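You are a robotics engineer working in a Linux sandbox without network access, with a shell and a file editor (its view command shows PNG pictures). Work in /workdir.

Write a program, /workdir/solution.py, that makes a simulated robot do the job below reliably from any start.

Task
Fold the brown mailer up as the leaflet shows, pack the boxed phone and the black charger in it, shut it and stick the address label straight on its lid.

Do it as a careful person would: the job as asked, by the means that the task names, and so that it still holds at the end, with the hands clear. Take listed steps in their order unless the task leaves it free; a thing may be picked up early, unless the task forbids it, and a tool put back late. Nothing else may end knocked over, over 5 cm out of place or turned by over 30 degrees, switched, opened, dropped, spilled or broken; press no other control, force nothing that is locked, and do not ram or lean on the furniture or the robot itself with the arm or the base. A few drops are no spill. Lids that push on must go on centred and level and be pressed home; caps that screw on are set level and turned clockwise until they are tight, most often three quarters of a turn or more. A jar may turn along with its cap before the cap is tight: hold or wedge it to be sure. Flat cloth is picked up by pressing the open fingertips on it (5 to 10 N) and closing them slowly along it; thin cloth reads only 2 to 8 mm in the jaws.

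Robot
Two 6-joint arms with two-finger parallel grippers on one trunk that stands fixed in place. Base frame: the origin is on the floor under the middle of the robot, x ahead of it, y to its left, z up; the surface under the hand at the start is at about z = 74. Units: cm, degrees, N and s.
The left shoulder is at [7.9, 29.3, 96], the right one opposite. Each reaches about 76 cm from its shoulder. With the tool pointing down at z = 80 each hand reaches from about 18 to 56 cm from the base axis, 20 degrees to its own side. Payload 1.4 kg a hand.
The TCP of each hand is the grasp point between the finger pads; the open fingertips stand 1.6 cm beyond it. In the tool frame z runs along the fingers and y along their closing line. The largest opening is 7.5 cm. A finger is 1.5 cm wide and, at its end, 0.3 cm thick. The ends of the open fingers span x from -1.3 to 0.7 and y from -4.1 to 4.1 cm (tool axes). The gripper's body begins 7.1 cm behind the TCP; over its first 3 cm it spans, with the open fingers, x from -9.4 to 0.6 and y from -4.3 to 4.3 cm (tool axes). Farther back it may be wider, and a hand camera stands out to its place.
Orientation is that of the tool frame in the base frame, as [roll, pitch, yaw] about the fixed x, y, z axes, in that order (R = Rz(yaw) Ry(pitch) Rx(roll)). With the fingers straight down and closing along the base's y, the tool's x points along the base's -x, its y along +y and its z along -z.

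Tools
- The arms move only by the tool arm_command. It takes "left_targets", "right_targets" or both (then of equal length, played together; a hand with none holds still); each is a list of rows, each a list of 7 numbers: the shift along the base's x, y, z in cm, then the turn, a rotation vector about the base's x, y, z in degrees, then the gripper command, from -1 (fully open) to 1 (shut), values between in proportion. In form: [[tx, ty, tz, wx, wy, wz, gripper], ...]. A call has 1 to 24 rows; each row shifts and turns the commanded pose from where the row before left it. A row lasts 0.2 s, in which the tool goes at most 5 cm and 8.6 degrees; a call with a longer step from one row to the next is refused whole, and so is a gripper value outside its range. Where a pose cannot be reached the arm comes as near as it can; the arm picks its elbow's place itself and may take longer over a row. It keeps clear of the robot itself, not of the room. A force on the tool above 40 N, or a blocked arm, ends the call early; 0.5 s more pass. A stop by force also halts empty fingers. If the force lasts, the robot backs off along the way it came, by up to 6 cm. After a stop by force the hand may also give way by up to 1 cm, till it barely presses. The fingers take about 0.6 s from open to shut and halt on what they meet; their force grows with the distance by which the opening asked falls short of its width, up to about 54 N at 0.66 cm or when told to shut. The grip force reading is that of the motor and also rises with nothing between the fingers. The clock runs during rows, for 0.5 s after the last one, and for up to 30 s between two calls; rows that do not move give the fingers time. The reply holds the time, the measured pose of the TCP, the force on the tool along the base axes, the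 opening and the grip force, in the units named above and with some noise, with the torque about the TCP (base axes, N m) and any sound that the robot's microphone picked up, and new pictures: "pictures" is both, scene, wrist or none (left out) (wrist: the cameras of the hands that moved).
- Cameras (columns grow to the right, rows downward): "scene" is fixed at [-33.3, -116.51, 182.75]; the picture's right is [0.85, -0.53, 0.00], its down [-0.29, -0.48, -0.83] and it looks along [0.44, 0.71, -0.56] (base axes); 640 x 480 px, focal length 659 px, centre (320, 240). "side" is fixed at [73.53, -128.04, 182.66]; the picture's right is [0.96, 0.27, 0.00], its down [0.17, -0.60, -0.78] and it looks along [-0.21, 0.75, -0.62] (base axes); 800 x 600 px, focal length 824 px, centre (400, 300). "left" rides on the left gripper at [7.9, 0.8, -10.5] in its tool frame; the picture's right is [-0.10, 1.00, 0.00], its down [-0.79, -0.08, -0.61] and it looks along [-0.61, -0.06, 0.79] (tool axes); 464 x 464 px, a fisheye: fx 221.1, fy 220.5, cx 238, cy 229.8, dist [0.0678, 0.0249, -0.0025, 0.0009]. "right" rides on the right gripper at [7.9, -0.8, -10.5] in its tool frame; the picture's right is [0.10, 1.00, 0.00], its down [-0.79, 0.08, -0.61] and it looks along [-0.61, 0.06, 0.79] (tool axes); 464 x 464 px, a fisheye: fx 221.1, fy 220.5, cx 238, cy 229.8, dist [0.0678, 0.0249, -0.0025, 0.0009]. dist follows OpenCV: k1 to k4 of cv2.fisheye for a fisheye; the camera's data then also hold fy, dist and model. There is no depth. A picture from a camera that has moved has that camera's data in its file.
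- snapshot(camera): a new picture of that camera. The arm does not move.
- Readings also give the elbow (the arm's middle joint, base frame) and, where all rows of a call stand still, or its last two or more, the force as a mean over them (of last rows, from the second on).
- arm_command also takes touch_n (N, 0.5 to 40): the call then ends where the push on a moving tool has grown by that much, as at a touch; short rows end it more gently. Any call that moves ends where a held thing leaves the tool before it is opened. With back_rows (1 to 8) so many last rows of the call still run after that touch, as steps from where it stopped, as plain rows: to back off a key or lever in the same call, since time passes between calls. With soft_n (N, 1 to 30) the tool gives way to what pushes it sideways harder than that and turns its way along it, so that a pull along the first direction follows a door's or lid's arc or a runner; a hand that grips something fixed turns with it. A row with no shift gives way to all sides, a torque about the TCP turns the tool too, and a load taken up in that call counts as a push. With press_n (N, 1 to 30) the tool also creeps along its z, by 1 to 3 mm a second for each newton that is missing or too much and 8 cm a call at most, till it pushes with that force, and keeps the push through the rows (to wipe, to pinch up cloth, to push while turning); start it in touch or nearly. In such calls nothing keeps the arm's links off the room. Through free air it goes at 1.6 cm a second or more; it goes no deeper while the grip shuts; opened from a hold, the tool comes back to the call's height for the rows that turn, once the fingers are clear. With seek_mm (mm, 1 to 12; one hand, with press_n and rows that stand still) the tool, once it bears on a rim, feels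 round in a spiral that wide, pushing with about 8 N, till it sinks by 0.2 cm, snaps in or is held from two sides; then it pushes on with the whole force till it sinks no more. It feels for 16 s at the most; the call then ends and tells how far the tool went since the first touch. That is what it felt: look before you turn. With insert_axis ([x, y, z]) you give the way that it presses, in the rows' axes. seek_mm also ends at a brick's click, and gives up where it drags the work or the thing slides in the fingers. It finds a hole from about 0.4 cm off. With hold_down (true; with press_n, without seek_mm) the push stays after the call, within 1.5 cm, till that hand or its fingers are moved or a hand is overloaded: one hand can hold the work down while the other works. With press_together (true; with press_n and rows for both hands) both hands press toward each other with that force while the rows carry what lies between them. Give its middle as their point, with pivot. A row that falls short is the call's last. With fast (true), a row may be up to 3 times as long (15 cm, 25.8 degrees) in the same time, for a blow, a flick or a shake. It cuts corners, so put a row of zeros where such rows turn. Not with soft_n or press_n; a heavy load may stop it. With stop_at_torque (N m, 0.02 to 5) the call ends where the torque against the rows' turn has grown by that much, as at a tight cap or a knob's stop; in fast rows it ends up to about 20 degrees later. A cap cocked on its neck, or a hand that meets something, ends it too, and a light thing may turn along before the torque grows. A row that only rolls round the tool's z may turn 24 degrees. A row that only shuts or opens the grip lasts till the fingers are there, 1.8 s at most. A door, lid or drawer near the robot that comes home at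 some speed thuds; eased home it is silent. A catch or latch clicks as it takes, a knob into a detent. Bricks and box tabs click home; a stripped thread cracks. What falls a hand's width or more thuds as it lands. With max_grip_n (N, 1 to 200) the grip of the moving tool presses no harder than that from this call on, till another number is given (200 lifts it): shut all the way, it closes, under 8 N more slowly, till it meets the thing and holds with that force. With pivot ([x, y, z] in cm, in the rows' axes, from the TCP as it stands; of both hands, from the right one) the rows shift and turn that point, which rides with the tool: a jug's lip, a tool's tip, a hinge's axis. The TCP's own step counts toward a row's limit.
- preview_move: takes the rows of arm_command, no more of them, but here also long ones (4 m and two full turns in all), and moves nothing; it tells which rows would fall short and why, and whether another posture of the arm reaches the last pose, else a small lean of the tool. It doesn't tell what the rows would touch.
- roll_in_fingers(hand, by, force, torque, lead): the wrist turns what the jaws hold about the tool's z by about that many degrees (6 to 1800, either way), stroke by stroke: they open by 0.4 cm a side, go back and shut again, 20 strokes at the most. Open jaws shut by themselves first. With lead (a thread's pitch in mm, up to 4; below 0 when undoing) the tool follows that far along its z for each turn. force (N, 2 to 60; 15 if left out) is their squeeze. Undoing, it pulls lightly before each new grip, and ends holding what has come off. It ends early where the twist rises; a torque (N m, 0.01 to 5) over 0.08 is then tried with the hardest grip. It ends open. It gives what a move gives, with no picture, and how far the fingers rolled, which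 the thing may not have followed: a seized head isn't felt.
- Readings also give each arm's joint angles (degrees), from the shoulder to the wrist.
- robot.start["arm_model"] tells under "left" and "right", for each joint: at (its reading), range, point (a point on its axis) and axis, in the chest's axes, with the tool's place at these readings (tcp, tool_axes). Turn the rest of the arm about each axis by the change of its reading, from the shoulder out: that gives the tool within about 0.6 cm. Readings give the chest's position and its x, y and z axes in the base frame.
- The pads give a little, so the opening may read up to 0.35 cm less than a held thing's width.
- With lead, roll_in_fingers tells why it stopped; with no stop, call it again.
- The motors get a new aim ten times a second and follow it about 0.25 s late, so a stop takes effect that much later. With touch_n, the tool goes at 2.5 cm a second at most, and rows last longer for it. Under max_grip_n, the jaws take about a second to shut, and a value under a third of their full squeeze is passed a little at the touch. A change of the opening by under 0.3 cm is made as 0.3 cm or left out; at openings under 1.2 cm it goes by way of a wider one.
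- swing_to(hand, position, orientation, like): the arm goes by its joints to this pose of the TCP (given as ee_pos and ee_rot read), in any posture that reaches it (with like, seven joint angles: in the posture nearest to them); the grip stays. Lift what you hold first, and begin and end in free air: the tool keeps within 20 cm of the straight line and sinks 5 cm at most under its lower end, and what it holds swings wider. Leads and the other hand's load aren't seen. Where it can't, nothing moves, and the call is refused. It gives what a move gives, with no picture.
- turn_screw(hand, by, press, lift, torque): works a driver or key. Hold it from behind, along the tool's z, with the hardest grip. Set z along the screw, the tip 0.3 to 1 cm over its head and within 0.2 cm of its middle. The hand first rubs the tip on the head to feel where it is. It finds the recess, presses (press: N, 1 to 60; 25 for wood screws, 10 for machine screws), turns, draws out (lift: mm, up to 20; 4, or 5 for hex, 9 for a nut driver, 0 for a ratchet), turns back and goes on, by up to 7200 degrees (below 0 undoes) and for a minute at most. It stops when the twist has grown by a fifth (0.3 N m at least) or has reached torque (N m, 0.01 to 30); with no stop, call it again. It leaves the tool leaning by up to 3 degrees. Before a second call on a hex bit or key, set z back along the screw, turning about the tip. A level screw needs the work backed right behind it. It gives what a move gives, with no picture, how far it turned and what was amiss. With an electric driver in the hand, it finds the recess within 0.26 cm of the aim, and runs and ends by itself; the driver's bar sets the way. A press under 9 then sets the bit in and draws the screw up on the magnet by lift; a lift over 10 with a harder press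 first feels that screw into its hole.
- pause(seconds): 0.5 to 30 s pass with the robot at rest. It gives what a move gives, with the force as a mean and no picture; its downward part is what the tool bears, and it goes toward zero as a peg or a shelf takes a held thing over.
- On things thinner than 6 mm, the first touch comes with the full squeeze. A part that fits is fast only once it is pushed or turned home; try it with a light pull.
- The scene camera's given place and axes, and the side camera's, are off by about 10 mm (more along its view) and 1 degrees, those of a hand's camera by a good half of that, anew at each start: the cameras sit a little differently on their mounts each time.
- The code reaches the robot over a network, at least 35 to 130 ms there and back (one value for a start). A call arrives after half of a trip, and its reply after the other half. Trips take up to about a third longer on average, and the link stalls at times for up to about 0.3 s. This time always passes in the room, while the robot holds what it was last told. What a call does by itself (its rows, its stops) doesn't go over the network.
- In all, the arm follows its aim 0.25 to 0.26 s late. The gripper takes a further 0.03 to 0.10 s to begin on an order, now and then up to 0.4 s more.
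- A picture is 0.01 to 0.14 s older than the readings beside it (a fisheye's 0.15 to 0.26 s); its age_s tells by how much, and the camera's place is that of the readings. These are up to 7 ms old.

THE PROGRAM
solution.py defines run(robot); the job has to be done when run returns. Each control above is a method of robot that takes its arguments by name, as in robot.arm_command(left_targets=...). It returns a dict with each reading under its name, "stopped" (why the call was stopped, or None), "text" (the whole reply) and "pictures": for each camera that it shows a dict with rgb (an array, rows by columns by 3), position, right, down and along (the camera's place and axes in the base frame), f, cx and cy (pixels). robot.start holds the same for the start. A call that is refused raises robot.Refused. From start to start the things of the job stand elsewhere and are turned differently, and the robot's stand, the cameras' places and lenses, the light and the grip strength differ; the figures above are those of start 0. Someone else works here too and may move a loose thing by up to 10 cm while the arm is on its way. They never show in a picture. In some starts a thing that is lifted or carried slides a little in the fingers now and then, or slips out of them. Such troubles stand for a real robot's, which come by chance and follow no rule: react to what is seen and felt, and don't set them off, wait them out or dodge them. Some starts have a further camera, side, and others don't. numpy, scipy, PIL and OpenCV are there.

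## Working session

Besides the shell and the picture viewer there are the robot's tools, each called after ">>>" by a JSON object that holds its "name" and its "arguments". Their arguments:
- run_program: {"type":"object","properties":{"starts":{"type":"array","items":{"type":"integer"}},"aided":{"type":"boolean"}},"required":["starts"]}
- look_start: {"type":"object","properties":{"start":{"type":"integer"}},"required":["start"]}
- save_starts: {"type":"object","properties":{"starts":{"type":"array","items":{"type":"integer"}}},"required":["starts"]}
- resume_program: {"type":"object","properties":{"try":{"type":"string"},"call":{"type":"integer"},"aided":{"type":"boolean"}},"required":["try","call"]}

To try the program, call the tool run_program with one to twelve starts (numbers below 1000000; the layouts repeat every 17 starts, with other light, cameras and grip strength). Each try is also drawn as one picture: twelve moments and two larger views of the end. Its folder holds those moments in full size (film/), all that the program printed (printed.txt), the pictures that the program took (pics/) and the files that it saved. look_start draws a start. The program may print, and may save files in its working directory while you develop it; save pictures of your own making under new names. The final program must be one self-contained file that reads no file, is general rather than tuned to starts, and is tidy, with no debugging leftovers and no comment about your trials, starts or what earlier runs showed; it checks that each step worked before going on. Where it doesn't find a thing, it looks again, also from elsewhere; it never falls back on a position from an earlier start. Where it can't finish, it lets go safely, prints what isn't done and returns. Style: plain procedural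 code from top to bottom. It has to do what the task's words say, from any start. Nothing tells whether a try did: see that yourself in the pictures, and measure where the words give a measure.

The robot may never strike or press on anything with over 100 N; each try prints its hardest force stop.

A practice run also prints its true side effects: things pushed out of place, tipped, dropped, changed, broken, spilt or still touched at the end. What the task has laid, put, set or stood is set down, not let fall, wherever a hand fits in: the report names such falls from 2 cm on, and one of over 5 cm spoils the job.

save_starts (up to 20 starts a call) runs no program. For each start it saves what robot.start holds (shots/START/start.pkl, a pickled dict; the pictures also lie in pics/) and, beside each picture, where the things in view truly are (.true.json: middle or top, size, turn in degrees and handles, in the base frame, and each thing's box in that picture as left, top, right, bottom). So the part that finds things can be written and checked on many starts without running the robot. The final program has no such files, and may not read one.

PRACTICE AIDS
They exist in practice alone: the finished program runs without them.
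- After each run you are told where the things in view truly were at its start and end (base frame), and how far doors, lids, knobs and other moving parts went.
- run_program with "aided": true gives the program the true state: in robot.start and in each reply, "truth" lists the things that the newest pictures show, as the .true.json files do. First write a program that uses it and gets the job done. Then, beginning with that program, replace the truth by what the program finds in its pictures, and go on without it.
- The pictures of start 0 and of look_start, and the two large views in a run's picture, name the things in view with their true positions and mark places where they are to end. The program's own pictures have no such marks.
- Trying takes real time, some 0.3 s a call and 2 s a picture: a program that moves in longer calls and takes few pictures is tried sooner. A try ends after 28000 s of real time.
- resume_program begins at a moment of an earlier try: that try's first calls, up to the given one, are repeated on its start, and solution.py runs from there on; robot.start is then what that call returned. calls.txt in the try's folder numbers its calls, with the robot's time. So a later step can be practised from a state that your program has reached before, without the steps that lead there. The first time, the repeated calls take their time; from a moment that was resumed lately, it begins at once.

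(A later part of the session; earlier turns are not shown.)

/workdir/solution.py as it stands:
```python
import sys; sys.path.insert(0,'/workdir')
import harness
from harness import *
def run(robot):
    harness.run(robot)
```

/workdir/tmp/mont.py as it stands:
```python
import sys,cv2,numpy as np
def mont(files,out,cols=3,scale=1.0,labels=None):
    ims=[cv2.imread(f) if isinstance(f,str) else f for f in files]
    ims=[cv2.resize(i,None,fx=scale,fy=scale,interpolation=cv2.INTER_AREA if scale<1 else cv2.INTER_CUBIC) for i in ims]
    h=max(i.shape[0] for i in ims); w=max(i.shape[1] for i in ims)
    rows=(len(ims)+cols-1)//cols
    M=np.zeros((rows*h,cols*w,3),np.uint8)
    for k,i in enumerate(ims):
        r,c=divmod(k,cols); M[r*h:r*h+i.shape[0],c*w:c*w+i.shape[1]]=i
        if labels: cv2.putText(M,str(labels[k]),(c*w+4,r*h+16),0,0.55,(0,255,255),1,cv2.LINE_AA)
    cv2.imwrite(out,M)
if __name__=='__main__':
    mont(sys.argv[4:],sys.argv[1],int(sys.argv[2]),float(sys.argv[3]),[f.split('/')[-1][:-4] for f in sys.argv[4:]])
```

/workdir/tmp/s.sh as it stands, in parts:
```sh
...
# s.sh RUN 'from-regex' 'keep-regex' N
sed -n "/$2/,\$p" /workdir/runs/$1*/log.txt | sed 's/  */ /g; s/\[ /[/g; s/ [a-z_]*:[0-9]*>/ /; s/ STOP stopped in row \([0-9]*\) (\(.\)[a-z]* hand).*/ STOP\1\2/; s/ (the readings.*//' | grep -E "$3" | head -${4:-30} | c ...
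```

```bash
cd /workdir; sed -n '/== 20/,$p' runs/124_start119/log.txt | sed 's/  */ /g; s/\[ /[/g; s/ [a-z_]*:[0-9]*>/ /; s/ fd\[.*//' | grep -v press_label | head -44 | cut -c1-200; echo; sed -n '/== 13/,/== 14/p' runs/124_start133/log.txt | sed 's/  */ /g; s/\[ /[/g; s/ [a-z_]*:[0-9]*>/ /' | cut -c1-140 | head -50
```

```text
== 20 take the label @417
#418 spot:82 L[-33. 21.8 20.1] w0.00 g40 F[2 1 1] 
 LOOK find label 0.85 [35.2 44.9] -8 | T [35.1, 44.9, 81.5] -98.0 0
#420 take_label:72 L[-36.7 23.7 12.1] w4.50 g0 F[1 -1 1] 
 LOOK find label 0.69 [34.9 44.8] -9 | T [35.1, 44.9, 81.5] -98.0 0
#422 take_label:81 L[-36.9 23.4 8.4] w4.50 g0 F[0 0 2] 
#423 take_label:82 L[-34.3 24.2 8.1] w4.50 g0 F[0 0 0] 
#424 take_label:83 L[-33.9 24.4 8.6] w0.00 g50 F[-4 0 6] 
#425 take_label:85 L[-34.1 24.4 9.1] w0.00 g50 F[1 0 -1] 
#426 take_label:85 L[-34.2 24.6 9.4] w0.00 g50 F[-1 -2 0] 
#427 take_label:85 L[-34.2 24.6 9.4] w0.00 g50 F[-1 -1 1] 
#428 take_label:85 L[-34.2 24.7 9.4] w0.00 g50 F[0 -1 1] 
#429 take_label:86 L[-34.1 24.6 16.2] w0.00 g50 F[-1 -1 -1] 
#430 label_taken:126 L[-2.7 9.8 16.7] w0.00 g50 F[-2 1 0] 
#431 label_taken:127 R[2. -0. 13.8] w0.00 g42 F[1 1 1] 
#433 label_taken:129 L[-2.3 -3. 10.7] w0.00 g50 F[0 1 0] 
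 LOOK label 0.65 [-0.35 -0.26 2.25] [-7.2 17.2 1.5] | T M(42.8,1.8,-39,t0) lid=None L[43.9, 2.8, 83.3] rel[0.2 1.5] yaw4 t27 z[80.7, 85.8]
 done cpu 2s M(42.8,1.8,-39,t0) lid=None L[43.9, 2.8, 83.3] rel[0.2 1.5] yaw4 t27 z[80.7, 85.8]
== 21 lay the label on the lid @435
#436 lay_label:149 L[-2.3 -3.5 10.9] w0.00 g50 F[0 0 -2] 
 LOOK label 0.74 [-0.48 -0.75 2.43] [-5.9 19.5 4.1] | T M(42.8,1.8,-39,t0) lid=None L[43.4, 2.4, 83.4] rel[0.1 0.8] yaw5 t30 z[80.7, 86.1]
#438 lay_label:149 L[-1.8 -3.8 11. ] w0.00 g51 F[0 1 0] 
 LOOK label 0.74 [0.01 -0.82 2.5 ] [-3.3 21.2 3.6] | T M(42.8,1.8,-39,t0) lid=None L[43.7, 1.9, 83.5] rel[0.6 0.6] yaw4 t32 z[80.8, 86.3]
#440 lay_label:149 L[-1.7 -3.8 10.6] w0.00 g50 F[0 1 0] 
 LOOK label 0.75 [0.44 -0.95 2.38] [-1.3 19.5 1.9] | T M(42.8,1.8,-39,t0) lid=None L[43.9, 1.6, 83.4] rel[1. 0.5] yaw1 t29 z[80.8, 86.0]
#442 lay_label:149 L[-2.2 -3.8 10.1] w0.00 g50 F[0 0 0] 
 LOOK label 0.75 [0.21 -1.03 2.02] [-1. 16.8 0.5] | T M(42.8,1.8,-39,t0) lid=None L[43.6, 1.7, 83.1] rel[0.7 0.4] yaw-1 t24 z[80.8, 85.5]
#444 lay_label:149 L[-2.4 -3.8 9.9] w0.00 g50 F[0 -1 1] 
 LOOK label 0.77 [0.11 -0.96 1.84] [-0.2 14.7 -0.8] | T M(42.8,1.8,-39,t0) lid=None L[43.6, 1.8, 83.0] rel[0.6 0.5] yaw-2 t23 z[80.8, 85.3]
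#446 lay_label:153 L[-2.3 -3.8 8.3] w0.00 g50 F[0 0 2] 
#447 lay_label:154 R[2. -1. 6.9] w0.00 g42 F[-2 -1 12] 
#448 lay_label:155 L[-2.2 -3.7 8.4] w1.50 g0 F[0 -1 2] 
#449 lay_label:156 L[-5.6 -3.7 7.3] w1.50 g0 F[0 -1 -1] 
#450 lay_label:157 L[-6.8 -3.8 14.1] w1.50 g0 F[0 0 -2] 
#451 lay_label:158 R[1.8 -0.5 8.3] w0.00 g42 F[1 0 0] 
#452 label_on_lid:162 L[-23.6 17.3 20.2] w0.00 g41 F[-2 0 -1] R[-0. 0.2 14.4] w0.00 g42 F[0 0 -1] 
 LOOK label 0.89 [1.07 -1.01 0.99] [0.9 -0.3 -6.9] | T M(42.8,1.8,-39,t0) lid=None L[43.5, 1.4, 80.7] rel[0.8 0.1] yaw-8 t3 z[80.4, 81.0]
 done cpu 1s M(42.8,1.8,-39,t0) lid=None L[43.5, 1.4, 80.7] rel[0.8 0.1] yaw-8 t3 z[80.4, 81.0]
== 22 press the label on straight @455
#468 label_on_lid:162 L[-23.6 17.5 20.3] w0.00 g41 F[-1 0 0] R[-0.1 -0.3 15.2] w0.00 g42 F[2 2 0] 
 LOOK label 0.9 [1.16 -1.02 0.98] [0.4 0.9 -7. ] | T M(42.8,1.8,-39,t0) lid=None L[43.5, 1.4, 80.7] rel[0.8 0.1] yaw-8 t3 z[80.4, 81.0]
#483 label_on_lid:162 L[-23.6 17.6 20.3] w0.00 g41 F[-1 0 0] R[0.1 -0.1 15.3] w0.00 g42 F[2 2 1] 
 LOOK label 0.89 [1.24 -1.01 1.08] [-0. 1.2 -7.1] | T M(42.8,1.8,-39,t0) lid=None L[43.5, 1.4, 80.7] rel[0.8 0.1] yaw-8 t3 z[80.4, 81.0]
#498 label_on_lid:162 L[-23.6 17.6 20.2] w0.00 g41 F[0 -1 0] R[-0.2 0.2 15. ] w0.00 g42 F[2 0 -1] 

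== 13 pack the charger @326
#327 park:77 L[-3.4 30.2 19.7] w0.00 g9 F[1 0 1] 
#328 spot:82 R[8.1 22.9 20. ] w0.00 g44 F[-3 -1 -2] 
 LOOK find charger 0.53 [50.1 -23.1] -1 | T [51.4, -22.5, 75.0] -1.0 0
#330 pick:126 R[11.9 23.1 11.2] w7.50 g0 F[-3 1 0] 
 LOOK find charger 0.04 [73.4 -8.7] 12 | T [51.4, -22.5, 75.0] -1.0 0
#332 spot:82 R[8.8 23.1 20.5] w0.00 g44 F[1 0 1] 
 LOOK find charger 0.55 [50.1 -22.9] 1 | T [51.4, -22.5, 75.0] -1.0 0
#334 pick:126 R[12.2 23. 11.5] w7.50 g0 F[-3 0 0] 
 LOOK find charger 0.04 [73.6 -7.1] 14 | T [51.4, -22.5, 75.0] -1.0 0
#336 spot:82 R[8.6 23. 19.9] w0.00 g44 F[1 0 1] 
 LOOK find charger 0.54 [50.1 -22.9] 1 | T [51.4, -22.5, 75.0] -1.0 0
#338 pick:126 R[12.1 23. 11.3] w7.50 g0 F[-3 1 0] 
 LOOK find charger 0.04 [73.2 -7.3] 14 | T [51.4, -22.5, 75.0] -1.0 0
#340 spot:82 R[8.7 23. 20.4] w0.00 g40 F[1 0 2] 
 LOOK find charger 0.53 [50.1 -22.9] 2 | T [51.4, -22.5, 75.0] -1.0 0
#342 pick:126 R[11.9 23. 11.2] w7.50 g0 F[-2 -1 -1] 
 LOOK find charger 0.04 [72.1 -7.6] 15 | T [51.4, -22.5, 75.0] -1.0 0
#344 spot:82 R[9. 23.1 20.1] w0.00 g38 F[0 -1 1] 
 LOOK find charger 0.57 [50.1 -22.8] 2 | T [51.4, -22.5, 75.0] -1.0 0
#346 pick:135 R[12.8 22.7 4.3] w7.49 g0 F[-2 -1 1] 
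#347 pick:136 R[13. 22.6 0.7] w7.49 g0 F[1 0 2] 
#348 pick:137 R[12.9 22.5 0.7] w0.00 g43 F[-1 1 1] 
#349 pick:139 R[12. 22.8 1.9] w0.00 g43 F[0 0 -1] 
Trouble trying to pack the charger: the charger is not in the fingers
#350 let_go:52 L[-3.4 30.1 19.7] w0.00 g8 F[2 0 1] 
#351 let_go:55 L[-5. 30.1 27.9] w0.00 g9 F[0 -1 -2] 
#352 let_go:52 R[12.2 22.6 1.9] w0.00 g43 F[0 0 0] 
#353 let_go:55 R[10.8 22.9 9.6] w0.00 g42 F[1 -1 -1] 
#354 rise:43 L[-5. 30. 27.8] w0.00 g9 F[1 0 1] R[10.5 22.8 12.7] w0.00 g42 F[-4 0 -1] 
#355 look:65 L[-3.8 16.9 19.4] w0.00 g8 F[0 0 2] R[-2.2 17.2 18.3] w0.00 g43 F[3 1 1] 
 LOOK 38.2,0.4,-2 z0.1 m0.54 10s bk=88 fw=92 lbe=90 lfe=90 ll=98 lr=82 lw=90 rbe=90 rfe=90 rl=98 rr=82 rw=90 | T M(38.8,0.6,-2,t0) bw=89 fw=
#358 park:77 L[-3.2 30.3 19.2] w0.00 g9 F[2 0 1] 
#359 spot:82 R[8.1 22.7 19.9] w0.00 g43 F[-4 -2 -1] 
 LOOK find charger 0.45 [57.5 -22.4] -1 | T [58.8, -21.8, 75.0] 0.0 0
#361 spot:82 R[8.8 35. 19.6] w0.00 g43 F[-2 0 0] 
 LOOK find charger 0.41 [57.4 -22.3] 3 | T [58.8, -21.8, 75.0] 0.0 0
#363 spot:82 R[8.3 11. 20.1] w0.00 g43 F[-3 -2 -1] 
 LOOK find charger 0.08 [36.1 7.9] 38 | T [58.8, -21.8, 75.0] 0.0 0
Trouble trying to pack the charger: the charger was not found
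#365 let_go:52 L[-3.2 30.4 19.2] w0.00 g9 F[-1 -1 1] 
#366 let_go:55 L[-4.5 30.7 27.4] w0.00 g8 F[1 0 -1] 
#367 let_go:52 R[8.5 11.1 20.2] w0.00 g43 F[0 1 1] 
#368 let_go:55 R[6.2 11.4 27.9] w0.00 g43 F[0 0 0] 
#369 rise:43 L[-4.5 30.8 27.4] w0.00 g9 F[0 0 0] R[6.3 11.4 27.9] w0.00 g43 F[-3 -1 -1] 
#370 look:65 L[-3.7 17.2 19.2] w0.00 g10 F[0 1 1] R[-2.3 16.7 18.5] w0.00 g42 F[1 1 0] 
 LOOK 38.3,0.4,-2 z0.1 m0.55 0s bk=88 fw=92 lbe=90 lfe=90 ll=98 lr=82 lw=90 rbe=90 rfe=90 rl=98 rr=82 rw=90 | T M(38.8,0.6,-2,t0) bw=89 fw=8
#373 park:77 L[-3.8 30.7 19.7] w0.00 g9 F[2 0 0] 
#374 spot:82 R[8.5 22.9 20.2] w0.00 g42 F[-3 -1 -1] 
 LOOK find charger 0.33 [57.5 -22.4] 0 | T [58.8, -21.8, 75.0] 0.0 0
```

```bash
cd /workdir; cat tmp/v.py | head -30; ls runs/124_start119/pics | grep png | tail -22 | tr '\n' ' '; for s in 110 113 115 117 126 133; do echo $s; grep -E 'LOOK label' runs/124_start$s/log.txt | sed 's/  */ /g; s/ M(.*L\[[^]]*\]//; s/ fd.*//' | sed -n '1p;$p'; grep -E 'LOOK label' runs/124_start$s/log.txt | sed 's/  */ /g; s/ M(.*L\[[^]]*\]//; s/ fd.*//' | tail -3 | head -1; done
```

```text
# usage: v.py run cam cols scale [from to] [crop x0 y0 x1 y1]
import glob,cv2,sys,os
sys.path.insert(0,'/workdir/tmp')
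from mont import mont
a=sys.argv
d=glob.glob(f'/workdir/runs/{a[1]}*')[0]
fs=sorted((f for c in a[2].split(',') for f in glob.glob(f'{d}/pics/*{c}.png')),key=lambda f:int(os.path.basename(f).split('_')[0]))
fs=[f for f in fs if not os.path.basename(f).startswith('000')]
if len(a)>6: fs=fs[int(a[5]):int(a[6])]
ims=[]
for f in fs:
    i=cv2.imread(f)
    if i.shape[0]==464: i=i[::-1,::-1].copy()
    if len(a)>7: x0,y0,x1,y1=map(int,a[7:11]); i=i[y0:y1,x0:x1]
    ims.append(i)
print(len(fs)); mont(ims,'/workdir/tmp/a.png',int(a[3]),float(a[4]),[os.path.basename(f)[:-4] for f in fs])
450_left.png 465_left.png 466_right.png 469_left.png 472_left.png 483_right.png 485_right.png 488_right.png 490_right.png 492_right.png 494_right.png 496_right.png 505_right.png 506_right.png 521_right.png 522_right.png 537_right.png 538_right.png 553_right.png 554_right.png 569_right.png 570_right.png 110
 LOOK label 0.68 [ 0.83 -1. 2.65] [1.2 5.6 1.9] | T rel[ 0.8 -1.1] yaw3 t4 z[83.2, 85.5]
 LOOK label 0.95 [-0.28 -1.2 0.23] [ 0.1 -0.3 0.9] | T rel[-0.1 -1.1] yaw1 t3 z[80.4, 80.8]
 LOOK label 0.75 [-0.09 -1.2 1.27] [-1.4 1.1 0.2] | T rel[-0. -1.1] yaw1 t3 z[82.0, 84.1]
113
 LOOK label 0.53 [ 0.5 -0.37 2.69] [3.1 6.7 3.1] | T rel[ 0.2 -0.5] yaw5 t30 z[82.1, 86.9]
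 LOOK label 0.96 [-0.22 -1.3 0.08] [ 1.1 -0.4 0.1] | T rel[-0.1 -1.1] yaw0 t3 z[80.4, 80.8]
 LOOK label 0.53 [-0.01 -0.9 1.1 ] [-0.1 4.8 0.5] | T rel[ 0. -1.1] yaw2 t30 z[80.7, 85.5]
115
 LOOK label 0.74 [ 0.2 -0.58 2.04] [-0.8 14.3 1.7] | T rel[ 0.6 -0.1] yaw2 t26 z[80.8, 85.6]
 LOOK label 0.95 [ 0.16 -0.98 0.27] [-0.2 -0.5 0.3] | T rel[ 0.2 -0.9] yaw0 t3 z[80.4, 80.8]
 LOOK label 0.88 [ 0.1 -1.46 1.65] [ 0.2 18.7 0.1] | T rel[ 0.2 -1. ] yaw-2 t23 z[80.8, 84.9]
117
 LOOK label 0.53 [ 0.84 -0.88 2.81] [5.2 2.3 3.3] | T rel[ 0.9 -1.1] yaw2 t15 z[82.5, 85.3]
 LOOK label 0.94 [ 0.08 -1.38 0.36] [ 0.7 -1.2 -1. ] | T rel[ 0.2 -1.3] yaw-2 t3 z[80.4, 80.8]
 LOOK label 0.61 [-0.01 -1.13 0.84] [-0.5 -1.4 -0.4] | T rel[ 0.2 -1.2] yaw-1 t13 z[80.4, 83.2]
126
 LOOK label 0.54 [ 0.84 -0.92 2.89] [6.1 0.9 4.4] | T rel[ 0.9 -1. ] yaw2 t15 z[82.3, 85.1]
 LOOK label 0.95 [ 0.19 -1.5 0.31] [ 0.8 -0.1 -2.4] | T rel[ 0.2 -1.2] yaw-2 t3 z[80.4, 80.8]
 LOOK label 0.63 [ 0.01 -0.93 0.79] [-0.1 -3.9 -0.4] | T rel[ 0.2 -1. ] yaw-1 t13 z[80.4, 83.2]
133
 LOOK label 0.63 [ 0.44 -0.81 2.98] [1.8 4.4 2.3] | T rel[ 0.6 -0.8] yaw1 t6 z[83.3, 86.2]
 LOOK label 0.95 [ 0.04 -1.2 0.29] [-0.2 -0.1 -0.5] | T rel[ 0. -1.1] yaw-1 t3 z[80.4, 80.9]
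 LOOK label 0.68 [-0.05 -1.01 1.09] [ 0. 1.1 -0.1] | T rel[ 0.2 -0.9] yaw0 t7 z[81.3, 84.2]
```

```bash
cd /workdir; ls; wc -l src/*.py; cat build.py; cat harness.py
```

```text
__pycache__
build.py
dev.py
dry.py
harness.py
kin.py
lib.py
pics
resume_from
runs
shots
solution.py
src
start0
steps.py
tmp
   69 src/p1_math.py
  206 src/p2_arm.py
  274 src/p3_see.py
   91 src/p3b_find.py
  123 src/p4_calib.py
  112 src/p5_survey.py
  238 src/p6_handle.py
  351 src/p7_fold.py
  158 src/p8_pack.py
  175 src/p8b_label.py
   91 src/p9_main.py
 1888 total
# joins src/p*.py into one file
import re,sys,glob
parts=sorted(glob.glob('/workdir/src/p*.py'),key=lambda p:re.sub(r'p(\d)_',r'p\1a_',p))
text='\n\n'.join(re.sub(r'^from p\d\w* import \*\n+','',open(p).read(),flags=re.M) for p in parts)
open(sys.argv[1] if len(sys.argv)>1 else '/workdir/solution.py','w').write(text)
print(len(text.splitlines()),'lines')
# dev only: recorder + checkpoints around the program in src/
import sys,os,pickle,glob,traceback,importlib,time,json
sys.path[:0]=['/workdir/src','/workdir']
import numpy as np
np.set_printoptions(precision=2,suppress=True,linewidth=220,legacy='1.25')
import p9_main as M, p4_calib, p2_arm
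from p9_main import *
MODS=[m for k,m in sys.modules.items() if re.match(r'p\d\w?_',k)]
def patch(name,f):
    for m in MODS:
        if hasattr(m,name): setattr(m,name,f)
D=SimpleNamespace(n=0,truth={},step='',cam='side',film=False,views=0,split=None,also=None)
def log(*a):
    with open('log.txt','a') as f: print(*a,file=f)
def ab(n): return {'base':'tip','back':'bk','front':'fw','lid':'lid','flap':'flap'}.get(n) or ''.join(w[0] for w in n.replace('brown mailer ','').split())
def tstate(all=False):
    out={ab(k):round(t['now']) for k,t in D.truth.items() if 'now' in t and (all or abs(t['now'])>3)}
    m=D.truth.get('brown mailer'); s=f"M({m['centre'][0]},{m['centre'][1]},{m['yaw']+90:.0f},t{m['tilt']})" if m else ''
    if 'label' in D.step:
        l=D.truth.get('address label'); f=D.truth.get('label feeder',{}); a=m['yaw']+90
        rel=(vec(*l['centre'])-m['centre'])@rot_z(a)
        return s+f" lid={out.get('lid')} L{l['centre']} rel{rel[:2].round(1)} yaw{wrapped(l['yaw']+90-a):.0f} t{l['tilt']} z{l['foot_top_z']} fd{f.get('centre')}"
    return s+' '+' '.join(f'{k}={v}' for k,v in sorted(out.items()))
def where():
    fr=[x for x in traceback.extract_stack() if '/src/p' in x.filename and x.name not in('move','play','carry_out','go','grip','travel','photograph','<listcomp>','<dictcomp>','<genexpr>')]
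    return '>'.join(f'{x.name}:{x.lineno}' for x in fr[-2:])
BIG=('robot','views','reading','sightings','wood','mat','zone','free','arm','mount','places')
class Rec:
    def __init__(f,robot): f.r=robot; f.start=robot.start; f.Refused=robot.Refused; f.take(robot.start,0)
    def take(f,r,n=1):
        D.n+=n
        for t in r.get('truth') or []: D.truth[t['name']]=t
        return r
    def small(f):
        with open('small.pkl','ab') as g: pickle.dump((D.n,{k:v for k,v in vars(S).items() if k not in BIG},tstate()),g)
    def snapshot(f,camera):
        r=f.take(f.r.snapshot(camera=camera)); return r
    def pause(f,**k): return f.take(f.r.pause(**k))
    def preview_move(f,**k): D.n+=1; return f.r.preview_move(**k)
    def arm_command(f,**k):
        keys=[x for x in k if x.endswith('_targets')]; n=len(k[keys[0]])
        if D.film and D.split and where().endswith(tuple(D.split[1:])) and n>D.split[0]:
            for i in range(0,n,D.split[0]):
                r=f.arm_command(**{**k,**{x:k[x][i:i+D.split[0]] for x in keys}})
                if r['stopped']: break
            return r
        f.small()
        with open('rows.pkl','ab') as g: pickle.dump((D.n+1,k),g)
        film=D.film and not where().startswith(D.skip); r=f.take(f.r.arm_command(**k)); S.reading=r; out=[]
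        for h in HANDS:
            if h+'_targets' in k or film:
                t=fingertip(h) if hasattr(S,'mailer') else vec(0,0,0)
                out.append(f"{h[0].upper()}{t.round(1)} w{r[h+'_gripper_width']:.2f} g{r[h+'_grip_force']:.0f} F{np.round(r[h+'_contact_force']).astype(int)}".replace('  ',' '))
        short=[v for x,v in r.items() if 'out of reach' in x]; n=D.n
        if film: f.take(f.r.snapshot(camera=D.cam))
        if film and D.also: f.take(f.r.snapshot(camera=D.also))
        log(f'#{n}',where(),*out,r.get('heard') or '',('STOP '+r['stopped'][:90]) if r['stopped'] else '',('SHORT '+short[0]) if short else '',tstate() if film else '')
        return r
class Strict(Exception): pass
def checkpoint(index):
    D.marks[index]=(D.n,S.reading['time'],pickle.dumps(({k:v for k,v in vars(S).items() if k not in('robot','reading','views')},D.truth)))
    pickle.dump(D.marks,open('marks.pkl','wb'))
def run(robot,until=None,film=(),extra=None,resume=None,skip=('look','zzz'),keep=True,split=None,pre=None,at=None,lead=None,start=None):
    D.split=split; rec=Rec(robot); first=0; D.marks={}; D.skip=tuple(skip)
    D.cam='side' if robot.start['time']>0 or 'side' in robot.start['pictures'] else 'scene'
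    if robot.start['time']>0:
        t=robot.start['time']; cands=[]
        for p in sorted(glob.glob(f'/workdir/runs/{resume}*/marks.pkl')):
            marks=pickle.load(open(p,'rb')); cands+=[(abs(v[1]-t),k,marks) for k,v in marks.items()]
        e,first,marks=min(cands,key=lambda c:c[:2]); D.marks={k:v for k,v in marks.items() if k<first}
        if at:
            first=max(k for k,v in marks.items() if v[0]<=at); D.marks={k:v for k,v in marks.items() if k<=first}
        D.n=marks[first][0]; state,D.truth=pickle.loads(marks[first][2]); S.carried=None; S.locked=set(); vars(S).update(state); S.robot,S.reading=rec,robot.start
        if at:
            D.n=at; small={}; n=0; g=os.path.exists(os.path.dirname(p)+'/small.pkl') and open(os.path.dirname(p)+'/small.pkl','rb')
            while g:
                n,small,_=pickle.load(g)
                if n>=at: break
            vars(S).update(small); log('at',n); first=first+1 if start is None else start
        D.cam=getattr(S,'devcam','side'); log('resumed',first,round(e,2))
    else: set_up(rec); S.devcam=D.cam
    if pre: pre()
    if getattr(D,'strict',True) and robot.start['time']>0: patch('back_off',lambda:(_ for _ in ()).throw(Strict('strict')))
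    real_photo=p4_calib.photograph
    def photo(hand):
        snap=rec.snapshot; got={}
        def spy(camera): r=snap(camera); got.update(r['pictures'][camera]); return r
        rec.snapshot=spy; v=real_photo(hand); rec.snapshot=snap; v.n=D.n
        if keep:
            with open('views.pkl','ab') as f: pickle.dump((D.n,D.step,where(),hand,got,{k:x for k,x in S.reading.items() if k not in('pictures','text','truth','arm_model')},dict(S.error),getattr(S,'mailer',None),dict(D.truth)),f)
        return v
    patch('photograph',photo)
    if hasattr(M,'look'):
        real_look=M.look
        def look(*a,**k):
            t0=time.process_time(); r=real_look(*a,**k); m=S.mailer
            log(f"   LOOK {m.origin[0]:.1f},{m.origin[1]:.1f},{heading(m.axes):.0f} z{m.origin[2]-74:.1f} m{getattr(m,'match',0):.2f} {time.process_time()-t0:.0f}s",' '.join(f'{ab(k)}={v:.0f}' for k,v in sorted(m.folds.items()) if abs(v)>3),'| T',tstate()); return r
        patch('look',look)
    real_see=M.see_label
    def see(*a):
        l=real_see(*a); log('   LOOK label',*((round(l.match,2),(l.origin-S.lid.origin)@S.lid.axes,rotvec(S.lid.axes.T@l.axes).round(1)) if l else ['none']),'| T',tstate()); return l
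    patch('see_label',see)
    real_find=M.find
    def find(name,view):
        t=real_find(name,view); T=D.truth.get({'phone':'boxed phone','charger':'black charger','label':'address label'}[name],{})
        if D.step!='find the things': log('   LOOK find',name,round(t.score,2),t.origin[:2].round(1),round(heading(t.axes)),'| T',T.get('centre'),T.get('yaw'),T.get('tilt'))
        return t
    patch('find',find)
    real_plan=M.plan_room
    def plan():
        real_plan()
        for name,t in S.things.items():
            T=D.truth.get({'phone':'boxed phone','charger':'black charger','label':'address label'}[name],{}); log('   NOTE',name,round(getattr(t,'score',-1),2),t.origin[:2].round(1),round(heading(t.axes)),'| T',T.get('centre'),T.get('yaw'))
        log('   NOTE mailer',S.mailer.origin[:2].round(1),round(heading(S.mailer.axes)),len(S.sightings),S.first,'place',S.place.origin[:2],S.side_place.origin[:2],'| T',tstate())
    patch('plan_room',plan)
    M.print=lambda *a:(print(*a),log(*a))
    try:
        pickle.dump(D.marks,open('marks.pkl','wb'))
        if lead: D.film=bool(film); lead()
        for index,(name,act,check) in list(enumerate(M.STEPS))[first:]:
            S.reading=rec.take(robot.pause(seconds=.5))
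            D.step=name; checkpoint(index)
            if until is not None and index>until: break
            D.film=index in film; log(f'== {index} {name} @{D.n}'); t0=time.process_time(); ok=M.carry_out(name,act,check); log(f'   done cpu {time.process_time()-t0:.0f}s',tstate())
            if not ok: raise Trouble('failed four times')
        if extra: D.film=False; extra()
    except (Trouble,Strict,robot.Refused) as e:
        print('TROUBLE',D.step,e); log('TROUBLE',e,'|'.join(f'{x.name}:{x.lineno}' for x in traceback.extract_tb(e.__traceback__)))
    print('end',D.step,tstate())
```

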